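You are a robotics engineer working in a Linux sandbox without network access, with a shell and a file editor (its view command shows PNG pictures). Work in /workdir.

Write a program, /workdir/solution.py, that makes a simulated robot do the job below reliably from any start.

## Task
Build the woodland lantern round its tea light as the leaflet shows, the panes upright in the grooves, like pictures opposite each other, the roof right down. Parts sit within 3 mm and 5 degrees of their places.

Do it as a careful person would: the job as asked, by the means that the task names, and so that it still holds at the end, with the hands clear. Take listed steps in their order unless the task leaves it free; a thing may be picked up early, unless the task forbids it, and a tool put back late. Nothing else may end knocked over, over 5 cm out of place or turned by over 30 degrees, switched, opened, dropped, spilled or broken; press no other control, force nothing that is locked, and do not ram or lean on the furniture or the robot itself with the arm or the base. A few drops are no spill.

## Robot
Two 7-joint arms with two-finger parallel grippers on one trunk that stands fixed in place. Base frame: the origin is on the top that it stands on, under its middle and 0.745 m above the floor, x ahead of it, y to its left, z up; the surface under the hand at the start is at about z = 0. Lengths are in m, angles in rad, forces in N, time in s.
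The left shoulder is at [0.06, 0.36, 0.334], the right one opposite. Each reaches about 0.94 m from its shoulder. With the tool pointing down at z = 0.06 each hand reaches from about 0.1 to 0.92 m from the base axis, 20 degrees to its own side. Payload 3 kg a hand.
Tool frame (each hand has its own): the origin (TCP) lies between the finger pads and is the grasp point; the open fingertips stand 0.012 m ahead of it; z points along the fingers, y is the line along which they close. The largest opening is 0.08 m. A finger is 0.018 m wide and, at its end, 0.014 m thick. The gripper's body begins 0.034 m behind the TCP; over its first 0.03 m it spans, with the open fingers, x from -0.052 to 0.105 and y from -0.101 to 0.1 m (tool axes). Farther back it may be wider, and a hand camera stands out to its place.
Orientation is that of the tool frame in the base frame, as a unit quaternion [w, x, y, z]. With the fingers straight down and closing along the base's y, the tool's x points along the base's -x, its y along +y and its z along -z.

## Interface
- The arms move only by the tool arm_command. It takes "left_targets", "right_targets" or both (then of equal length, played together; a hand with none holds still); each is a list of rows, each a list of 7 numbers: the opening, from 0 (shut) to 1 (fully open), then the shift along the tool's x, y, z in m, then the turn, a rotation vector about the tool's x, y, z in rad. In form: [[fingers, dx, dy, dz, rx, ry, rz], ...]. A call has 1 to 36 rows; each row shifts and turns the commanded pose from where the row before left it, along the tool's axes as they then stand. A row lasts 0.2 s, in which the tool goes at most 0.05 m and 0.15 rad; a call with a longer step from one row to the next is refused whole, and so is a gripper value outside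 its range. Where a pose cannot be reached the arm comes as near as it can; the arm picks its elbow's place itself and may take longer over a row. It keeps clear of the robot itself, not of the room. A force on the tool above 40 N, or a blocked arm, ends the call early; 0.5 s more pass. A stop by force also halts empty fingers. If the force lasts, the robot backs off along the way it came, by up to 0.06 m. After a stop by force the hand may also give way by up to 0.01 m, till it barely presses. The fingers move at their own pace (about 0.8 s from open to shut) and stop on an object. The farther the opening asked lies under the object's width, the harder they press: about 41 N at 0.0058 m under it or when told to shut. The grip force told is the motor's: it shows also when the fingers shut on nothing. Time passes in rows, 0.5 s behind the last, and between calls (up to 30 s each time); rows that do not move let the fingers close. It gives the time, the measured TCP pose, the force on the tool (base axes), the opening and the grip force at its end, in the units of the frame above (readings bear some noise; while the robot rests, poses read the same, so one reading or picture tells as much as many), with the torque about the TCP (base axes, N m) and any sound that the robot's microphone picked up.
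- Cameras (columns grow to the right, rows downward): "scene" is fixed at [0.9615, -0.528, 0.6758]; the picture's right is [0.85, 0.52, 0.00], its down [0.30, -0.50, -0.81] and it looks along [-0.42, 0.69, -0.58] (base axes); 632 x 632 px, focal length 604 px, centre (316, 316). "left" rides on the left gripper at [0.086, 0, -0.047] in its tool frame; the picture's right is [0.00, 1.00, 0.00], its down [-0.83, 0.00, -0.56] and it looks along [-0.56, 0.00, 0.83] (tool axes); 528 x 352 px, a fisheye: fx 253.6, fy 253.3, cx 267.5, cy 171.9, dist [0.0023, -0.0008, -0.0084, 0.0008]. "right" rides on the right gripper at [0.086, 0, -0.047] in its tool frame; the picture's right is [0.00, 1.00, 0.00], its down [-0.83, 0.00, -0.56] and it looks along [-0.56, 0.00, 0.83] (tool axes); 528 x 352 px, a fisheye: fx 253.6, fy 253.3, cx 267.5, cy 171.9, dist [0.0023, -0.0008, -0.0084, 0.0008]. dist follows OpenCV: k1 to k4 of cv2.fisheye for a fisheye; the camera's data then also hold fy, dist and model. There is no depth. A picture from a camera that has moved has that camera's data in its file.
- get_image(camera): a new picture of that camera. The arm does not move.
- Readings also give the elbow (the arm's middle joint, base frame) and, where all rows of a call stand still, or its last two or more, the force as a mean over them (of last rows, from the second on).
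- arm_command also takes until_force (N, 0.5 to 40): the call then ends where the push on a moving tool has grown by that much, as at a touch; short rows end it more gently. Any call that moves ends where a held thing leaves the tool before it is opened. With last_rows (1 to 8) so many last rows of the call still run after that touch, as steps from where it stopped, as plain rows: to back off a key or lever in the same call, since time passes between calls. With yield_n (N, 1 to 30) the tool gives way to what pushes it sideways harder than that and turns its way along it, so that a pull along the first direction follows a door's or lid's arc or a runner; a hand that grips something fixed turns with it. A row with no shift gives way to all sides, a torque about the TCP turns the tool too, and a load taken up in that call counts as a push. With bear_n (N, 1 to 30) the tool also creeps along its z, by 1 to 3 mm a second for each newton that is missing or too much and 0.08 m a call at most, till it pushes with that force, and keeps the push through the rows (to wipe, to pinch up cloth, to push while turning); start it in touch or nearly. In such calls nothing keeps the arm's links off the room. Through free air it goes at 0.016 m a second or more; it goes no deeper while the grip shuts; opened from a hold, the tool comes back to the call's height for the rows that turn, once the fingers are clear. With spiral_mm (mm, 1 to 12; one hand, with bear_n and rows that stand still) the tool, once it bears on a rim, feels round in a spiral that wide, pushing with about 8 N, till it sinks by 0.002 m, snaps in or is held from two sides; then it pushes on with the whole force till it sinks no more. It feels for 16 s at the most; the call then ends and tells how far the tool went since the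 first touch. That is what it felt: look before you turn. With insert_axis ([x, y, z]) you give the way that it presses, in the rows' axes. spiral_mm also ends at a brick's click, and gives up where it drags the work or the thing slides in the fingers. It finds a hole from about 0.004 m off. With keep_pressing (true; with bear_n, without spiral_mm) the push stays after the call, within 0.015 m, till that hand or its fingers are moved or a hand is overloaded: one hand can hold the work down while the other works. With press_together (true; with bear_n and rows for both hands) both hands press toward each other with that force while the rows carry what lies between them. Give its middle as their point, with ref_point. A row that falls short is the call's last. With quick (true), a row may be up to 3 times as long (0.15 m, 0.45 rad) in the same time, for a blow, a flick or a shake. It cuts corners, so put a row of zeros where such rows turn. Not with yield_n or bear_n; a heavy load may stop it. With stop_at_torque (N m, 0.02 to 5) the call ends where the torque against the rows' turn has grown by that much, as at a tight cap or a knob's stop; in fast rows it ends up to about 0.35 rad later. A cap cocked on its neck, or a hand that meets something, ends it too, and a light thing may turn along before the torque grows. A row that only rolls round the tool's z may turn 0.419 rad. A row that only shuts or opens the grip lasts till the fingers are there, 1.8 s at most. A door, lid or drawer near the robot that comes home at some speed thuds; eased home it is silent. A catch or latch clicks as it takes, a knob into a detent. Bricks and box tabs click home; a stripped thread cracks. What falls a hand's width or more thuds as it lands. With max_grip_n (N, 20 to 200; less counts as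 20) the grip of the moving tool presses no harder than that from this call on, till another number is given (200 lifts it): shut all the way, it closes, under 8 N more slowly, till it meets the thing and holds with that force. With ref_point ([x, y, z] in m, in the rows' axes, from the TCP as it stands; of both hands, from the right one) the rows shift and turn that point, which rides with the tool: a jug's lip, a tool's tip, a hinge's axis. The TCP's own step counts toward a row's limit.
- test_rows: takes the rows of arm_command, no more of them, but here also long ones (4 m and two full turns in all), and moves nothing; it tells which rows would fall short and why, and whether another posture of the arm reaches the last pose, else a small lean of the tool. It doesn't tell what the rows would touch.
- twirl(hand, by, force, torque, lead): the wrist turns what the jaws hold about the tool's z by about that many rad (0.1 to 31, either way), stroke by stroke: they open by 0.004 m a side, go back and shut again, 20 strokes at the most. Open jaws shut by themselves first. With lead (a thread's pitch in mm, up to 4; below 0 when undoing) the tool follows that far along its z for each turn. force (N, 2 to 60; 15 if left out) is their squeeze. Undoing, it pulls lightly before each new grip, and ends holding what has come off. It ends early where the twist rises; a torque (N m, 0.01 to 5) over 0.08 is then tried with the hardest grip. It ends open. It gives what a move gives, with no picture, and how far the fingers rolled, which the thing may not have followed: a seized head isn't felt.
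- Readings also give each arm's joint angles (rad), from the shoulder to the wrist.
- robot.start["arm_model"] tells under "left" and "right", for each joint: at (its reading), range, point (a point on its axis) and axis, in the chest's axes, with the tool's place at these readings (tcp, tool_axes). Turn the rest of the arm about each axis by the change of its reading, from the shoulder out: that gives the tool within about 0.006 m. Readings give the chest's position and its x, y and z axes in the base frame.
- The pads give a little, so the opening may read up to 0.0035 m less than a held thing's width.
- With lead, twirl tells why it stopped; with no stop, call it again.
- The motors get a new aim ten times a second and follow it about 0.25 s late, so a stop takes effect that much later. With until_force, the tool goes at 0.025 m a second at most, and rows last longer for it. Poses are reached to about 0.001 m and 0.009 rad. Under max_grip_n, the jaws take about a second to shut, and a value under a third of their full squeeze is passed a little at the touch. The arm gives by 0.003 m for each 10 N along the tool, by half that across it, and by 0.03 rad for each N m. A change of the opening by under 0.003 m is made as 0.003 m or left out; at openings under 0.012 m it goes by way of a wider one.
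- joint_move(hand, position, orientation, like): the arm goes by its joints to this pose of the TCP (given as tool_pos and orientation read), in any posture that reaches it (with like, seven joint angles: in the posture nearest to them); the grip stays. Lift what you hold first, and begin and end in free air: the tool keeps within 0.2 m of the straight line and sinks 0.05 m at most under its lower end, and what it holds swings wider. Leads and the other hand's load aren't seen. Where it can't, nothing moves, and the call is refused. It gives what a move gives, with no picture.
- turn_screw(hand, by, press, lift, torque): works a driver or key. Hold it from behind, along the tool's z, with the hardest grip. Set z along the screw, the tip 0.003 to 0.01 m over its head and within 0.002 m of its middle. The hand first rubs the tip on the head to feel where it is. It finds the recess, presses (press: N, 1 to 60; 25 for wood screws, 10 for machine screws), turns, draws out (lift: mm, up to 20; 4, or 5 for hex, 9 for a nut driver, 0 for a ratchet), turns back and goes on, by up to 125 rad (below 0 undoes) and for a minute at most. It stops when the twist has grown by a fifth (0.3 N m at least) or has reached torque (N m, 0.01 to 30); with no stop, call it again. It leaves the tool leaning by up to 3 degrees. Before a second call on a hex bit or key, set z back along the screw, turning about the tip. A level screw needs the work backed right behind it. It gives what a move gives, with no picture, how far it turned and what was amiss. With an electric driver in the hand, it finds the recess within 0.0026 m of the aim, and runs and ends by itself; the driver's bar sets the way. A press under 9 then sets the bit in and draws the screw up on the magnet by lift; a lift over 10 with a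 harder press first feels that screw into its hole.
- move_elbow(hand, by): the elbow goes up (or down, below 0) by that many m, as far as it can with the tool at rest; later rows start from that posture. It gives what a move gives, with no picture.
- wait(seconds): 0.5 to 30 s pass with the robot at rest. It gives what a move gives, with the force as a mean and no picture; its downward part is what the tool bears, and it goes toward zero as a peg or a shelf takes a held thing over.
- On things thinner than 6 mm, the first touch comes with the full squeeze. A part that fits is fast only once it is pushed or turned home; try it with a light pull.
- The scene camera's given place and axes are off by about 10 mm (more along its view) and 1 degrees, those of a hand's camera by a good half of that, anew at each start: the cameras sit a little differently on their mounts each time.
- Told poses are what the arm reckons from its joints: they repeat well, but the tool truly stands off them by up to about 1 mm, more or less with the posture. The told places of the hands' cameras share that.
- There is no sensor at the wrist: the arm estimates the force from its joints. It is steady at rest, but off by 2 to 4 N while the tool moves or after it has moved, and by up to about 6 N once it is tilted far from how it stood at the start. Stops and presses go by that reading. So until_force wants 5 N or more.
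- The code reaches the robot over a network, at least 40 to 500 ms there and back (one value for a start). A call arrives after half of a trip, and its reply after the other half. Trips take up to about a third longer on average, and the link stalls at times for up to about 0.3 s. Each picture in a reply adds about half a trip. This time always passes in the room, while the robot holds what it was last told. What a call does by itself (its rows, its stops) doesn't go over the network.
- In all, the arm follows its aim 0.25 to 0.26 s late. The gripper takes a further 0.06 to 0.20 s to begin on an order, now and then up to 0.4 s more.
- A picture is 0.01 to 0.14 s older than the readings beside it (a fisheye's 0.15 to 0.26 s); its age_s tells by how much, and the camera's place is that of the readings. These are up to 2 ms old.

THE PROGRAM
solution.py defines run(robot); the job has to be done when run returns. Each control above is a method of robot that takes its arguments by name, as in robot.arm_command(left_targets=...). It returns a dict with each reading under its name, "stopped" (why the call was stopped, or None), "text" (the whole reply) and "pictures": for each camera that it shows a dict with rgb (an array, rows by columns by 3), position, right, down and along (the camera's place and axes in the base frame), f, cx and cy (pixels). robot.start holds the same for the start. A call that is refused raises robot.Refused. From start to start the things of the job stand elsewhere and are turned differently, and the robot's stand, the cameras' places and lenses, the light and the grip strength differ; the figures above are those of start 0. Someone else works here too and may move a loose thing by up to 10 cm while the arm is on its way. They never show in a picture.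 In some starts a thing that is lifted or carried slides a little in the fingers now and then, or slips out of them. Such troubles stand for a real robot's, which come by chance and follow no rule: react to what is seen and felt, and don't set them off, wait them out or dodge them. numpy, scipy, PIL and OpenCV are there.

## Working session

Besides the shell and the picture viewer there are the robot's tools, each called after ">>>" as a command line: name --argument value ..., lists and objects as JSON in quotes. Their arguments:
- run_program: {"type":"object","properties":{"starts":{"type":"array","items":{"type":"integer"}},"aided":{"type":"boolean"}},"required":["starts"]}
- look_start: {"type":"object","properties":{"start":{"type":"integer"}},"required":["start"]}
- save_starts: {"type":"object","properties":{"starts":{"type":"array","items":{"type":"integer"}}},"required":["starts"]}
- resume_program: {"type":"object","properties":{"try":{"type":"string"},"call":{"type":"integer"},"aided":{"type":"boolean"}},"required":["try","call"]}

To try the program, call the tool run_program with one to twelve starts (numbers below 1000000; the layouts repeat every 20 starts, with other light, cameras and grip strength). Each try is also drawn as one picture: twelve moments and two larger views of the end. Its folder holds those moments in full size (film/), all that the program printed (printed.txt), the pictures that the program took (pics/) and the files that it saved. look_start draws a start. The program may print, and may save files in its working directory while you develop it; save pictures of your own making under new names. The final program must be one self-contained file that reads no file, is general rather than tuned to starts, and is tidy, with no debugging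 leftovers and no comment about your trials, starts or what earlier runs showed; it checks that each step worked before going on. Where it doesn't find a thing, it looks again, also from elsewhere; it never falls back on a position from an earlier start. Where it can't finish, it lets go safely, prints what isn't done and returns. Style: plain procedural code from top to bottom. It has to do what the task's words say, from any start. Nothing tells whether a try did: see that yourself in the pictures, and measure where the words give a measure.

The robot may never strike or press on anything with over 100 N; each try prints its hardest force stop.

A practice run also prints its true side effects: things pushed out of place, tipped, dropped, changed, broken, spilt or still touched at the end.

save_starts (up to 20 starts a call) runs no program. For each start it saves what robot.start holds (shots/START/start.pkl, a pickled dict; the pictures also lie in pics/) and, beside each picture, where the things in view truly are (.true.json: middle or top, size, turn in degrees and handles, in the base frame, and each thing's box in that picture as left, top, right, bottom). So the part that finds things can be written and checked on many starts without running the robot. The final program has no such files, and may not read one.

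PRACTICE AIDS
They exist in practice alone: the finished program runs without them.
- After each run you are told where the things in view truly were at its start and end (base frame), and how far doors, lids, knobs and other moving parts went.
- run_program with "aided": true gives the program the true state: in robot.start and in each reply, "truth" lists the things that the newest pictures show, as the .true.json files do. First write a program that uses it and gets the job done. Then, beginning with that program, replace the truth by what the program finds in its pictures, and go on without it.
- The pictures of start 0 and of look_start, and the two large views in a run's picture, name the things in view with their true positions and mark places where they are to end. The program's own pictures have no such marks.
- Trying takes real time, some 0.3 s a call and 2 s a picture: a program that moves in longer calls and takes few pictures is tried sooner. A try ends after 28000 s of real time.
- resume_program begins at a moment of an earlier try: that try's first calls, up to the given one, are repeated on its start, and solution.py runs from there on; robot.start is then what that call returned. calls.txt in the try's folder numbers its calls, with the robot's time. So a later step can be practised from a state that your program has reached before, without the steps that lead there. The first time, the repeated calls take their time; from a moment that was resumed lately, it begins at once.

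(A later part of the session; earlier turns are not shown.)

>>> run_program --starts '[120,121,122,123,124,125,126,127,128,129]'

```text
start 120: the program ran to its end; ended at 655 s after 407 calls; force stops 0; side effects: none; picture: runs/036_start120/film.png
truly, at the start (base frame, m): electric tea light middle [0.667, 0.159, 0.028], turned 166.0 degrees; grooved post middle [0.41, 0.196, 0.059], turned 90.0 degrees; grooved post middle [0.41, 0.242, 0.059], turned 90.0 degrees; grooved post middle [0.41, 0.288, 0.059], turned 90.0 degrees; grooved post middle [0.41, 0.334, 0.059], turned 90.0 degrees; fir pane middle [0.415, -0.115, 0.05], turned 90.0 degrees; toadstool pane middle [0.415, -0.22, 0.05], turned 90.0 degrees; toadstool pane middle [0.51, -0.115, 0.05], turned 90.0 degrees; fir pane middle [0.51, -0.22, 0.05], turned 90.0 degrees; lantern roof middle [0.555, 0.374, 0.036], turned 161.0 degrees; lantern foot middle [0.49, 0.05, 0.019], turned 90.0 degrees; lantern kit board middle [0.525, 0.05, 0.012], turned 90.0 degrees
truly, at the end (base frame, m): grooved post middle [0.45, 0.01, 0.065], turned 180.0 degrees; grooved post middle [0.45, 0.09, 0.065], turned 90.0 degrees; grooved post middle [0.529, 0.01, 0.065], turned 180.0 degrees; grooved post middle [0.53, 0.09, 0.065], turned 90.0 degrees; toadstool pane middle [0.489, 0.09, 0.07], turned -1.0 degrees; toadstool pane middle [0.49, 0.01, 0.07], turned 0.0 degrees; fir pane middle [0.53, 0.05, 0.07], turned 90.0 degrees; lantern roof middle [0.489, 0.05, 0.135], turned 180.0 degrees; lantern foot middle [0.49, 0.05, 0.019], turned 90.0 degrees; lantern leaflet middle [0.231, 0.014, 0.133], turned 87.0 degrees; lantern kit board middle [0.525, 0.05, 0.012], turned 90.0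 degrees
Setback with the post: stopped in row 10 (left hand): the held thing left the tool; the commanded pose is now the measured one.
Setback with the post: stopped in row 8 (left hand): the held thing left the tool; the commanded pose is now the measured one.
The lantern is built.

start 121: the program ran to its end; ended at 587 s after 332 calls; force stops 0; side effects: none; picture: runs/036_start121/film.png
truly, at the start (base frame, m): electric tea light middle [0.61, 0.152, 0.028], turned -55.0 degrees; grooved post middle [0.41, 0.196, 0.059], turned 90.0 degrees; grooved post middle [0.41, 0.242, 0.059], turned 90.0 degrees; grooved post middle [0.41, 0.288, 0.059], turned 90.0 degrees; grooved post middle [0.41, 0.334, 0.059], turned 90.0 degrees; fir pane middle [0.415, -0.115, 0.05], turned 90.0 degrees; toadstool pane middle [0.415, -0.22, 0.05], turned 90.0 degrees; toadstool pane middle [0.51, -0.115, 0.05], turned 90.0 degrees; fir pane middle [0.51, -0.22, 0.05], turned 90.0 degrees; lantern roof middle [0.569, 0.382, 0.036], turned 71.0 degrees; lantern foot middle [0.49, 0.05, 0.019], turned 90.0 degrees; lantern kit board middle [0.525, 0.05, 0.012], turned 90.0 degrees; lantern leaflet middle [0.238, 0.039, 0.133], turned 85.0 degrees
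truly, at the end (base frame, m): grooved post middle [0.45, 0.01, 0.065], turned -180.0 degrees; grooved post middle [0.449, 0.09, 0.065], turned -179.0 degrees; grooved post middle [0.53, 0.011, 0.065], turned -180.0 degrees; grooved post middle [0.529, 0.091, 0.065], turned 91.0 degrees; fir pane middle [0.45, 0.049, 0.07], turned 91.0 degrees; toadstool pane middle [0.489, 0.09, 0.07], turned 1.0 degrees; toadstool pane middle [0.49, 0.01, 0.07], turned 1.0 degrees; fir pane middle [0.53, 0.05, 0.07], turned 91.0 degrees; lantern roof middle [0.49, 0.05, 0.135], turned 91.0 degrees; lantern foot middle [0.49, 0.05, 0.019], turned 90.0 degrees; lantern kit board middle [0.525, 0.05, 0.012], turned 90.0 degrees; lantern leaflet middle [0.238, 0.039, 0.133], turned 85.0 degrees
Setback with the toadstool pane: stopped in row 4 (right hand): the held thing left the tool; the commanded pose is now the measured one.
The lantern is built.

start 122: the program ran to its end; ended at 569 s after 367 calls; force stops 0; side effects: none; picture: runs/036_start122/film.png
truly, at the start (base frame, m): electric tea light middle [0.696, 0.191, 0.028], turned -111.0 degrees; grooved post middle [0.46, 0.196, 0.059], turned 90.0 degrees; grooved post middle [0.46, 0.242, 0.059], turned 90.0 degrees; grooved post middle [0.46, 0.288, 0.059], turned 90.0 degrees; grooved post middle [0.46, 0.334, 0.059], turned 90.0 degrees; fir pane middle [0.465, -0.115, 0.05], turned 90.0 degrees; toadstool pane middle [0.465, -0.22, 0.05], turned 90.0 degrees; toadstool pane middle [0.56, -0.115, 0.05], turned 90.0 degrees; fir pane middle [0.56, -0.22, 0.05], turned 90.0 degrees; lantern roof middle [0.631, 0.346, 0.036], turned 98.0 degrees; lantern foot middle [0.54, 0.05, 0.019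], turned 90.0 degrees; lantern kit board middle [0.575, 0.05, 0.012], turned 90.0 degrees; lantern leaflet middle [0.294, 0.081, 0.133], turned 88.0 degrees
truly, at the end (base frame, m): grooved post middle [0.5, 0.009, 0.065], turned 180.0 degrees; grooved post middle [0.5, 0.089, 0.065], turned -180.0 degrees; grooved post middle [0.58, 0.009, 0.065], turned -180.0 degrees; grooved post middle [0.58, 0.089, 0.065], turned 90.0 degrees; fir pane middle [0.5, 0.049, 0.07], turned 90.0 degrees; toadstool pane middle [0.54, 0.009, 0.07], turned 0.0 degrees; fir pane middle [0.58, 0.049, 0.07], turned 90.0 degrees; lantern roof middle [0.54, 0.049, 0.135], turned 90.0 degrees; lantern leaflet middle [0.294, 0.081, 0.133], turned 88.0 degrees; lantern foot middle [0.54, 0.049, 0.019], turned 90.0 degrees; lantern kit board middle [0.575, 0.05, 0.012], turned 90.0 degrees
Setback with the toadstool pane: stopped in row 6 (right hand): the held thing left the tool; the commanded pose is now the measured one.
The lantern is built.

start 123: the program ran to its end; ended at 571 s after 347 calls; force stops 0; side effects: none; picture: runs/036_start123/film.png
truly, at the start (base frame, m): electric tea light middle [0.578, 0.217, 0.028], turned 100.0 degrees; grooved post middle [0.36, 0.196, 0.059], turned 90.0 degrees; grooved post middle [0.36, 0.242, 0.059], turned 90.0 degrees; grooved post middle [0.36, 0.288, 0.059], turned 90.0 degrees; grooved post middle [0.36, 0.334, 0.059], turned 90.0 degrees; fir pane middle [0.365, -0.115, 0.05], turned 90.0 degrees; toadstool pane middle [0.365, -0.22, 0.05], turned 90.0 degrees; toadstool pane middle [0.46, -0.115, 0.05], turned 90.0 degrees; fir pane middle [0.46, -0.22, 0.05], turned 90.0 degrees; lantern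 roof middle [0.45, 0.328, 0.036], turned -77.0 degrees; lantern kit board middle [0.475, 0.05, 0.012], turned 90.0 degrees; lantern foot middle [0.44, 0.05, 0.019], turned 90.0 degrees
truly, at the end (base frame, m): grooved post middle [0.4, 0.009, 0.065], turned -180.0 degrees; grooved post middle [0.399, 0.089, 0.065], turned -180.0 degrees; grooved post middle [0.48, 0.01, 0.065], turned -180.0 degrees; grooved post middle [0.479, 0.09, 0.065], turned 90.0 degrees; toadstool pane middle [0.44, 0.09, 0.07], turned 0.0 degrees; toadstool pane middle [0.44, 0.009, 0.07], turned 1.0 degrees; fir pane middle [0.48, 0.05, 0.07], turned 90.0 degrees; lantern roof middle [0.44, 0.049, 0.135], turned 1.0 degrees; lantern foot middle [0.44, 0.049, 0.019], turned 90.0 degrees; lantern kit board middle [0.475, 0.05, 0.012], turned 90.0 degrees; lantern leaflet middle [0.189, -0.027, 0.133], turned 95.0 degrees
Setback with the post: stopped in row 4 (left hand): the held thing left the tool; the commanded pose is now the measured one.
The lantern is built.

start 124: the program ran to its end; ended at 503 s after 332 calls; force stops 0; side effects: none; picture: runs/036_start124/film.png
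truly, at the start (base frame, m): electric tea light middle [0.665, 0.186, 0.028], turned -130.0 degrees; grooved post middle [0.41, 0.146, 0.059], turned 90.0 degrees; grooved post middle [0.41, 0.192, 0.059], turned 90.0 degrees; grooved post middle [0.41, 0.238, 0.059], turned 90.0 degrees; grooved post middle [0.41, 0.284, 0.059], turned 90.0 degrees; fir pane middle [0.415, -0.165, 0.05], turned 90.0 degrees; toadstool pane middle [0.415, -0.27, 0.05], turned 90.0 degrees; toadstool pane middle [0.51, -0.165, 0.05], turned 90.0 degrees; fir pane middle [0.51, -0.27, 0.05], turned 90.0 degrees; lantern roof middle [0.557, 0.344, 0.036], turned -151.0 degrees; lantern foot middle [0.49, 0.0, 0.019], turned 90.0 degrees; lantern kit board middle [0.525, 0.0, 0.012], turned 90.0 degrees
truly, at the end (base frame, m): grooved post middle [0.452, -0.041, 0.065], turned -179.0 degrees; grooved post middle [0.451, 0.039, 0.065], turned -180.0 degrees; grooved post middle [0.532, -0.04, 0.065], turned -180.0 degrees; grooved post middle [0.532, 0.04, 0.065], turned 91.0 degrees; toadstool pane middle [0.491, 0.04, 0.07], turned 0.0 degrees; toadstool pane middle [0.492, -0.04, 0.07], turned 0.0 degrees; fir pane middle [0.532, 0.0, 0.07], turned 90.0 degrees; lantern roof middle [0.491, -0.001, 0.135], turned -90.0 degrees; lantern leaflet middle [0.241, 0.041, 0.133], turned 89.0 degrees; lantern foot middle [0.492, -0.001, 0.019], turned 90.0 degrees; lantern kit board middle [0.525, 0.0, 0.012], turned 90.0 degrees
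The lantern is built.

start 125: the program ran to its end; ended at 451 s after 300 calls; force stops 0; side effects: none; picture: runs/036_start125/film.png
truly, at the start (base frame, m): electric tea light middle [0.695, 0.136, 0.028], turned -99.0 degrees; grooved post middle [0.46, 0.096, 0.059], turned 90.0 degrees; grooved post middle [0.46, 0.142, 0.059], turned 90.0 degrees; grooved post middle [0.46, 0.188, 0.059], turned 90.0 degrees; grooved post middle [0.46, 0.234, 0.059], turned 90.0 degrees; fir pane middle [0.465, -0.215, 0.05], turned 90.0 degrees; toadstool pane middle [0.465, -0.32, 0.05], turned 90.0 degrees; toadstool pane middle [0.56, -0.215, 0.05], turned 90.0 degrees; fir pane middle [0.56, -0.32, 0.05], turned 90.0 degrees; lantern roof middle [0.576, 0.208, 0.036], turned -91.0 degrees; lantern foot middle [0.54, -0.05, 0.019], turned 90.0 degrees; lantern kit board middle [0.575, -0.05, 0.012], turned 90.0 degrees; lantern leaflet middle [0.297, -0.173, 0.133], turned 91.0 degrees
truly, at the end (base frame, m): grooved post middle [0.499, -0.091, 0.065], turned -180.0 degrees; grooved post middle [0.498, -0.011, 0.065], turned -179.0 degrees; grooved post middle [0.579, -0.09, 0.065], turned -179.0 degrees; grooved post middle [0.578, -0.01, 0.065], turned 91.0 degrees; fir pane middle [0.498, -0.051, 0.07], turned 91.0 degrees; toadstool pane middle [0.539, -0.091, 0.07], turned 1.0 degrees; fir pane middle [0.579, -0.05, 0.07], turned 91.0 degrees; lantern roof middle [0.538, -0.05, 0.135], turned -89.0 degrees; lantern leaflet middle [0.297, -0.173, 0.133], turned 91.0 degrees; lantern foot middle [0.538, -0.05, 0.019], turned 91.0 degrees; lantern kit board middle [0.575, -0.05, 0.012], turned 90.0 degrees
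The lantern is built.

start 126: the program ran to its end; ended at 469 s after 306 calls; force stops 0; side effects: none; picture: runs/036_start126/film.png
truly, at the start (base frame, m): electric tea light middle [0.68, 0.186, 0.028], turned 48.0 degrees; grooved post middle [0.46, 0.246, 0.059], turned 90.0 degrees; grooved post middle [0.46, 0.292, 0.059], turned 90.0 degrees; grooved post middle [0.46, 0.338, 0.059], turned 90.0 degrees; grooved post middle [0.46, 0.384, 0.059], turned 90.0 degrees; fir pane middle [0.465, -0.065, 0.05], turned 90.0 degrees; toadstool pane middle [0.465, -0.17, 0.05], turned 90.0 degrees; toadstool pane middle [0.56, -0.065, 0.05], turned 90.0 degrees; fir pane middle [0.56, -0.17, 0.05], turned 90.0 degrees; lantern roof middle [0.573, 0.351, 0.036], turned -30.0 degrees; lantern foot middle [0.54, 0.1, 0.019], turned 90.0 degrees; lantern kit board middle [0.575, 0.1, 0.012], turned 90.0 degrees; lantern leaflet middle [0.279, 0.064, 0.133], turned 92.0 degrees
truly, at the end (base frame, m): grooved post middle [0.5, 0.059, 0.065], turned -179.0 degrees; grooved post middle [0.499, 0.139, 0.065], turned -179.0 degrees; grooved post middle [0.58, 0.059, 0.065], turned -179.0 degrees; grooved post middle [0.579, 0.14, 0.065], turned 90.0 degrees; fir pane middle [0.5, 0.099, 0.07], turned 91.0 degrees; toadstool pane middle [0.54, 0.139, 0.07], turned 1.0 degrees; toadstool pane middle [0.54, 0.059, 0.07], turned 1.0 degrees; fir pane middle [0.58, 0.1, 0.07], turned 91.0 degrees; lantern roof middle [0.539, 0.099, 0.135], turned 1.0 degrees; lantern leaflet middle [0.279, 0.064, 0.133], turned 92.0 degrees; lantern foot middle [0.54, 0.099, 0.019], turned 91.0 degrees; lantern kit board middle [0.575, 0.1, 0.012],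 turned 90.0 degrees
The lantern is built.

start 127: the program ran to its end; ended at 556 s after 300 calls; force stops 0; side effects: none; picture: runs/036_start127/film.png
truly, at the start (base frame, m): electric tea light middle [0.651, 0.213, 0.028], turned -156.0 degrees; grooved post middle [0.41, 0.196, 0.059], turned 90.0 degrees; grooved post middle [0.41, 0.242, 0.059], turned 90.0 degrees; grooved post middle [0.41, 0.288, 0.059], turned 90.0 degrees; grooved post middle [0.41, 0.334, 0.059], turned 90.0 degrees; fir pane middle [0.415, -0.115, 0.05], turned 90.0 degrees; toadstool pane middle [0.415, -0.22, 0.05], turned 90.0 degrees; toadstool pane middle [0.51, -0.115, 0.05], turned 90.0 degrees; fir pane middle [0.51, -0.22, 0.05], turned 90.0 degrees; lantern roof middle [0.513, 0.277, 0.036], turned 16.0 degrees; lantern foot middle [0.49, 0.05, 0.019], turned 90.0 degrees; lantern kit board middle [0.525, 0.05, 0.012], turned 90.0 degrees; lantern leaflet middle [0.244, 0.038, 0.133], turned 93.0 degrees
truly, at the end (base frame, m): grooved post middle [0.45, 0.01, 0.065], turned 179.0 degrees; grooved post middle [0.53, 0.009, 0.065], turned 179.0 degrees; grooved post middle [0.531, 0.089, 0.065], turned 89.0 degrees; toadstool pane middle [0.491, 0.009, 0.07], turned -1.0 degrees; fir pane middle [0.531, 0.049, 0.07], turned 90.0 degrees; lantern roof middle [0.491, 0.05, 0.135], turned 90.0 degrees; lantern foot middle [0.49, 0.05, 0.019], turned 89.0 degrees; lantern kit board middle [0.525, 0.05, 0.012], turned 90.0 degrees; lantern leaflet middle [0.244, 0.038, 0.133], turned 93.0 degrees
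The lantern is built.

start 128: the program ran to its end; ended at 477 s after 308 calls; force stops 0; side effects: none; picture: runs/036_start128/film.png
truly, at the start (base frame, m): electric tea light middle [0.714, 0.175, 0.028], turned -58.0 degrees; grooved post middle [0.46, 0.146, 0.059], turned 90.0 degrees; grooved post middle [0.46, 0.192, 0.059], turned 90.0 degrees; grooved post middle [0.46, 0.238, 0.059], turned 90.0 degrees; grooved post middle [0.46, 0.284, 0.059], turned 90.0 degrees; fir pane middle [0.465, -0.165, 0.05], turned 90.0 degrees; toadstool pane middle [0.465, -0.27, 0.05], turned 90.0 degrees; toadstool pane middle [0.56, -0.165, 0.05], turned 90.0 degrees; fir pane middle [0.56, -0.27, 0.05], turned 90.0 degrees; lantern roof middle [0.602, 0.308, 0.036], turned -142.0 degrees; lantern foot middle [0.54, 0.0, 0.019], turned 90.0 degrees; lantern kit board middle [0.575, 0.0, 0.012], turned 90.0 degrees; lantern leaflet middle [0.284, -0.025, 0.133], turned 86.0 degrees
truly, at the end (base frame, m): grooved post middle [0.5, -0.041, 0.065], turned -180.0 degrees; grooved post middle [0.499, 0.039, 0.065], turned -180.0 degrees; grooved post middle [0.58, -0.041, 0.065], turned -179.0 degrees; grooved post middle [0.579, 0.039, 0.065], turned 90.0 degrees; fir pane middle [0.5, -0.001, 0.07], turned 90.0 degrees; toadstool pane middle [0.54, 0.039, 0.07], turned 0.0 degrees; toadstool pane middle [0.54, -0.041, 0.07], turned 0.0 degrees; fir pane middle [0.58, -0.001, 0.07], turned 91.0 degrees; lantern roof middle [0.54, -0.002, 0.135], turned -90.0 degrees; lantern leaflet middle [0.284, -0.025, 0.133], turned 86.0 degrees; lantern foot middle [0.54, -0.001, 0.019], turned 90.0 degrees; lantern kit board middle [0.575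, 0.0, 0.012], turned 90.0 degrees
The lantern is built.

start 129: the program ran to its end; ended at 543 s after 343 calls; force stops 0; side effects: none; picture: runs/036_start129/film.png
truly, at the start (base frame, m): electric tea light middle [0.717, 0.107, 0.028], turned 168.0 degrees; grooved post middle [0.46, 0.146, 0.059], turned 90.0 degrees; grooved post middle [0.46, 0.192, 0.059], turned 90.0 degrees; grooved post middle [0.46, 0.238, 0.059], turned 90.0 degrees; grooved post middle [0.46, 0.284, 0.059], turned 90.0 degrees; fir pane middle [0.465, -0.165, 0.05], turned 90.0 degrees; toadstool pane middle [0.465, -0.27, 0.05], turned 90.0 degrees; toadstool pane middle [0.56, -0.165, 0.05], turned 90.0 degrees; fir pane middle [0.56, -0.27, 0.05], turned 90.0 degrees; lantern roof middle [0.606, 0.261, 0.036], turned -59.0 degrees; lantern foot middle [0.54, 0.0, 0.019], turned 90.0 degrees; lantern kit board middle [0.575, 0.0, 0.012], turned 90.0 degrees; lantern leaflet middle [0.292, -0.1, 0.133], turned 90.0 degrees
truly, at the end (base frame, m): grooved post middle [0.5, -0.041, 0.065], turned -180.0 degrees; grooved post middle [0.5, 0.039, 0.065], turned -180.0 degrees; grooved post middle [0.58, -0.041, 0.065], turned -180.0 degrees; grooved post middle [0.58, 0.039, 0.065], turned 90.0 degrees; fir pane middle [0.5, -0.001, 0.07], turned 90.0 degrees; toadstool pane middle [0.541, 0.039, 0.07], turned 0.0 degrees; toadstool pane middle [0.54, -0.041, 0.07], turned 0.0 degrees; fir pane middle [0.58, -0.001, 0.07], turned 90.0 degrees; lantern roof middle [0.54, -0.001, 0.135], turned 0.0 degrees; lantern leaflet middle [0.292, -0.1, 0.133], turned 90.0 degrees; lantern foot middle [0.54, -0.001, 0.019], turned 90.0 degrees; lantern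 kit board middle [0.575, 0.0, 0.012], turned 90.0 degrees
Setback with the tea light: stopped in row 6 (left hand): the held thing left the tool; the commanded pose is now the measured one.
The lantern is built.
```

```bash
cd /workdir && cat dev/lastpane.py && python3 dev/lastpane.py 036 && ls runs/036_start127 runs/036_start127/film && cat runs/036_start127/printed.txt
```

```text
"""the working hand's picture after the last pane is home, for each try of a call"""
import sys,glob,json,cv2,numpy as np,os
ims=[]
for d in sorted(glob.glob(f'/workdir/runs/{sys.argv[1]}_*')):
    P=sorted(glob.glob(d+'/pics/*.png')); names=[os.path.basename(p) for p in P]
    # pairs right,left belong to the panes
    k=max(i for i in range(len(P)-1) if 'right' in names[i] and 'left' in names[i+1] and int(names[i+1].split('_')[0])==int(names[i].split('_')[0])+1 and json.load(open(P[i][:-3]+'json'))['position'][2]<0.26)
    a,b=(cv2.imread(p) for p in P[k:k+2])
    im=np.hstack([cv2.resize(a[30:330,200:500],(200,200)),cv2.resize(b[90:270,174:354],(200,200))]); cv2.putText(im,d[-8:]+' '+names[k][:3],(4,16),0,.55,(0,255,255),2); ims.append(im)
while len(ims)%4: ims.append(ims[0]*0)
cv2.imwrite('/workdir/pics/a.png',np.vstack([np.hstack(ims[k:k+4]) for k in range(0,len(ims),4)]))
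runs/036_start127:
calls.txt
film
film.png
pics
printed.txt
solution.py

runs/036_start127/film:
00_0s.png
01_31s.png
02_55s.png
03_110s.png
04_143s.png
05_170s.png
06_214s.png
07_253s.png
08_312s.png
09_395s.png
10_466s.png
11_556s.png
The lantern is built.
```

View /workdir/runs/036_start127/film.png

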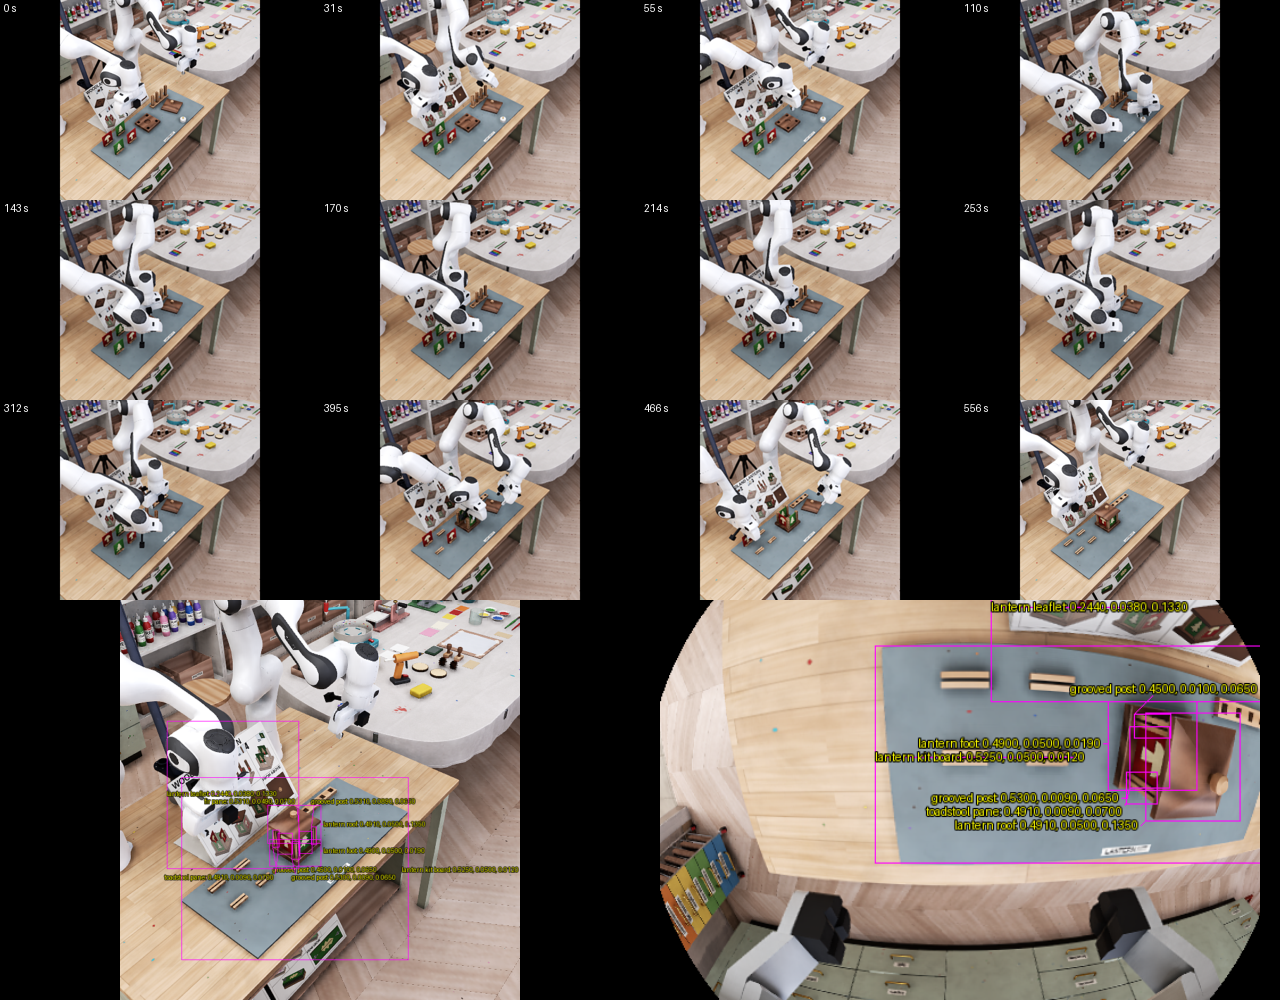

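View /workdir/pics/a.png

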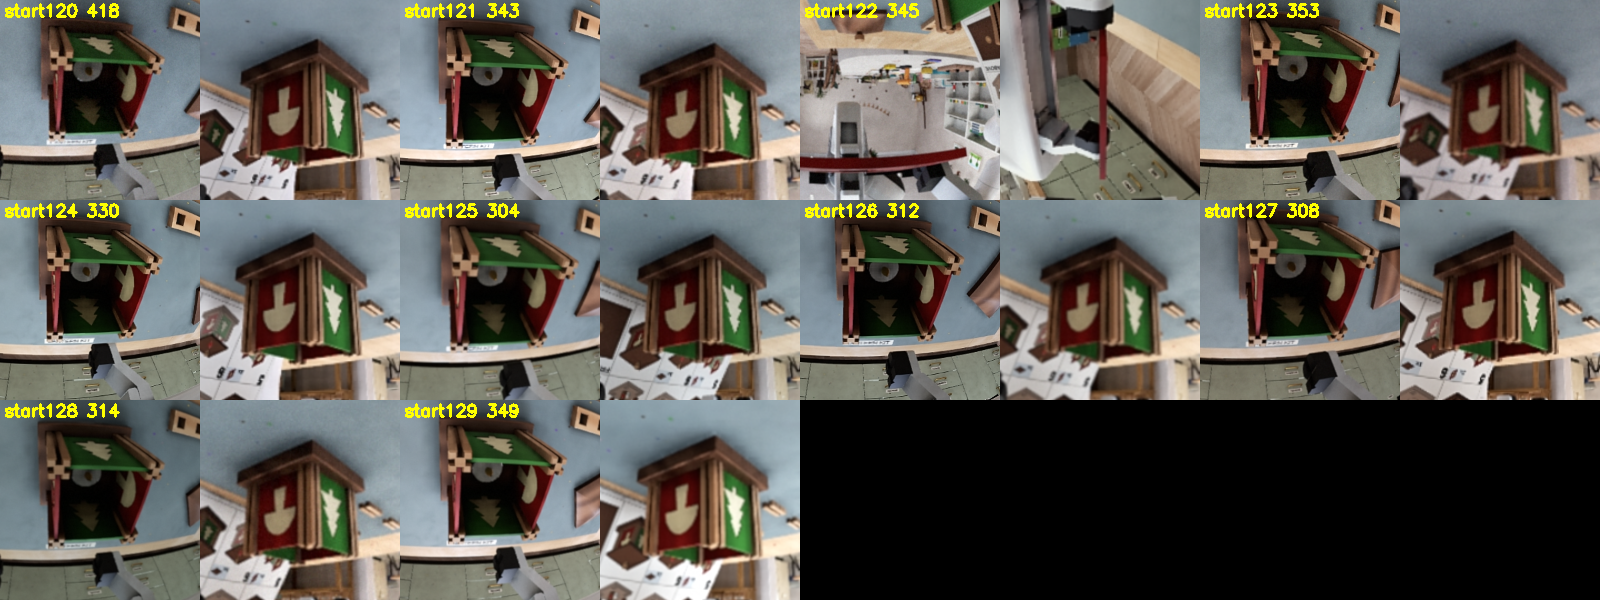

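```bash
cd /workdir && ls runs/036_start122/pics/*.png | tail -32 && python3 - <<'E'
import glob,cv2,numpy as np,os
P=sorted(glob.glob('/workdir/runs/036_start122/pics/*.png'))[-24:]
ims=[]
for p in P:
    im=cv2.resize(cv2.imread(p),(396,264)); cv2.putText(im,os.path.basename(p),(4,16),0,.55,(0,255,255),2); ims.append(im)
cv2.imwrite('/workdir/pics/b.png',np.vstack([np.hstack(ims[k:k+4]) for k in range(0,len(ims),4)]))
E
```

```text
runs/036_start122/pics/290_right.png
runs/036_start122/pics/291_left.png
runs/036_start122/pics/294_right.png
runs/036_start122/pics/312_left.png
runs/036_start122/pics/314_left.png
runs/036_start122/pics/316_left.png
runs/036_start122/pics/318_left.png
runs/036_start122/pics/323_right.png
runs/036_start122/pics/325_right.png
runs/036_start122/pics/327_right.png
runs/036_start122/pics/329_right.png
runs/036_start122/pics/334_right.png
runs/036_start122/pics/345_right.png
runs/036_start122/pics/346_left.png
runs/036_start122/pics/348_left.png
runs/036_start122/pics/360_left.png
runs/036_start122/pics/361_right.png
runs/036_start122/pics/363_left.png
runs/036_start122/pics/364_right.png
runs/036_start122/pics/366_left.png
runs/036_start122/pics/367_right.png
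runs/036_start122/pics/377_left.png
runs/036_start122/pics/378_right.png
runs/036_start122/pics/380_left.png
runs/036_start122/pics/386_left.png
runs/036_start122/pics/387_right.png
runs/036_start122/pics/389_left.png
runs/036_start122/pics/390_right.png
runs/036_start122/pics/393_left.png
runs/036_start122/pics/394_right.png
runs/036_start122/pics/403_left.png
runs/036_start122/pics/404_right.png
```

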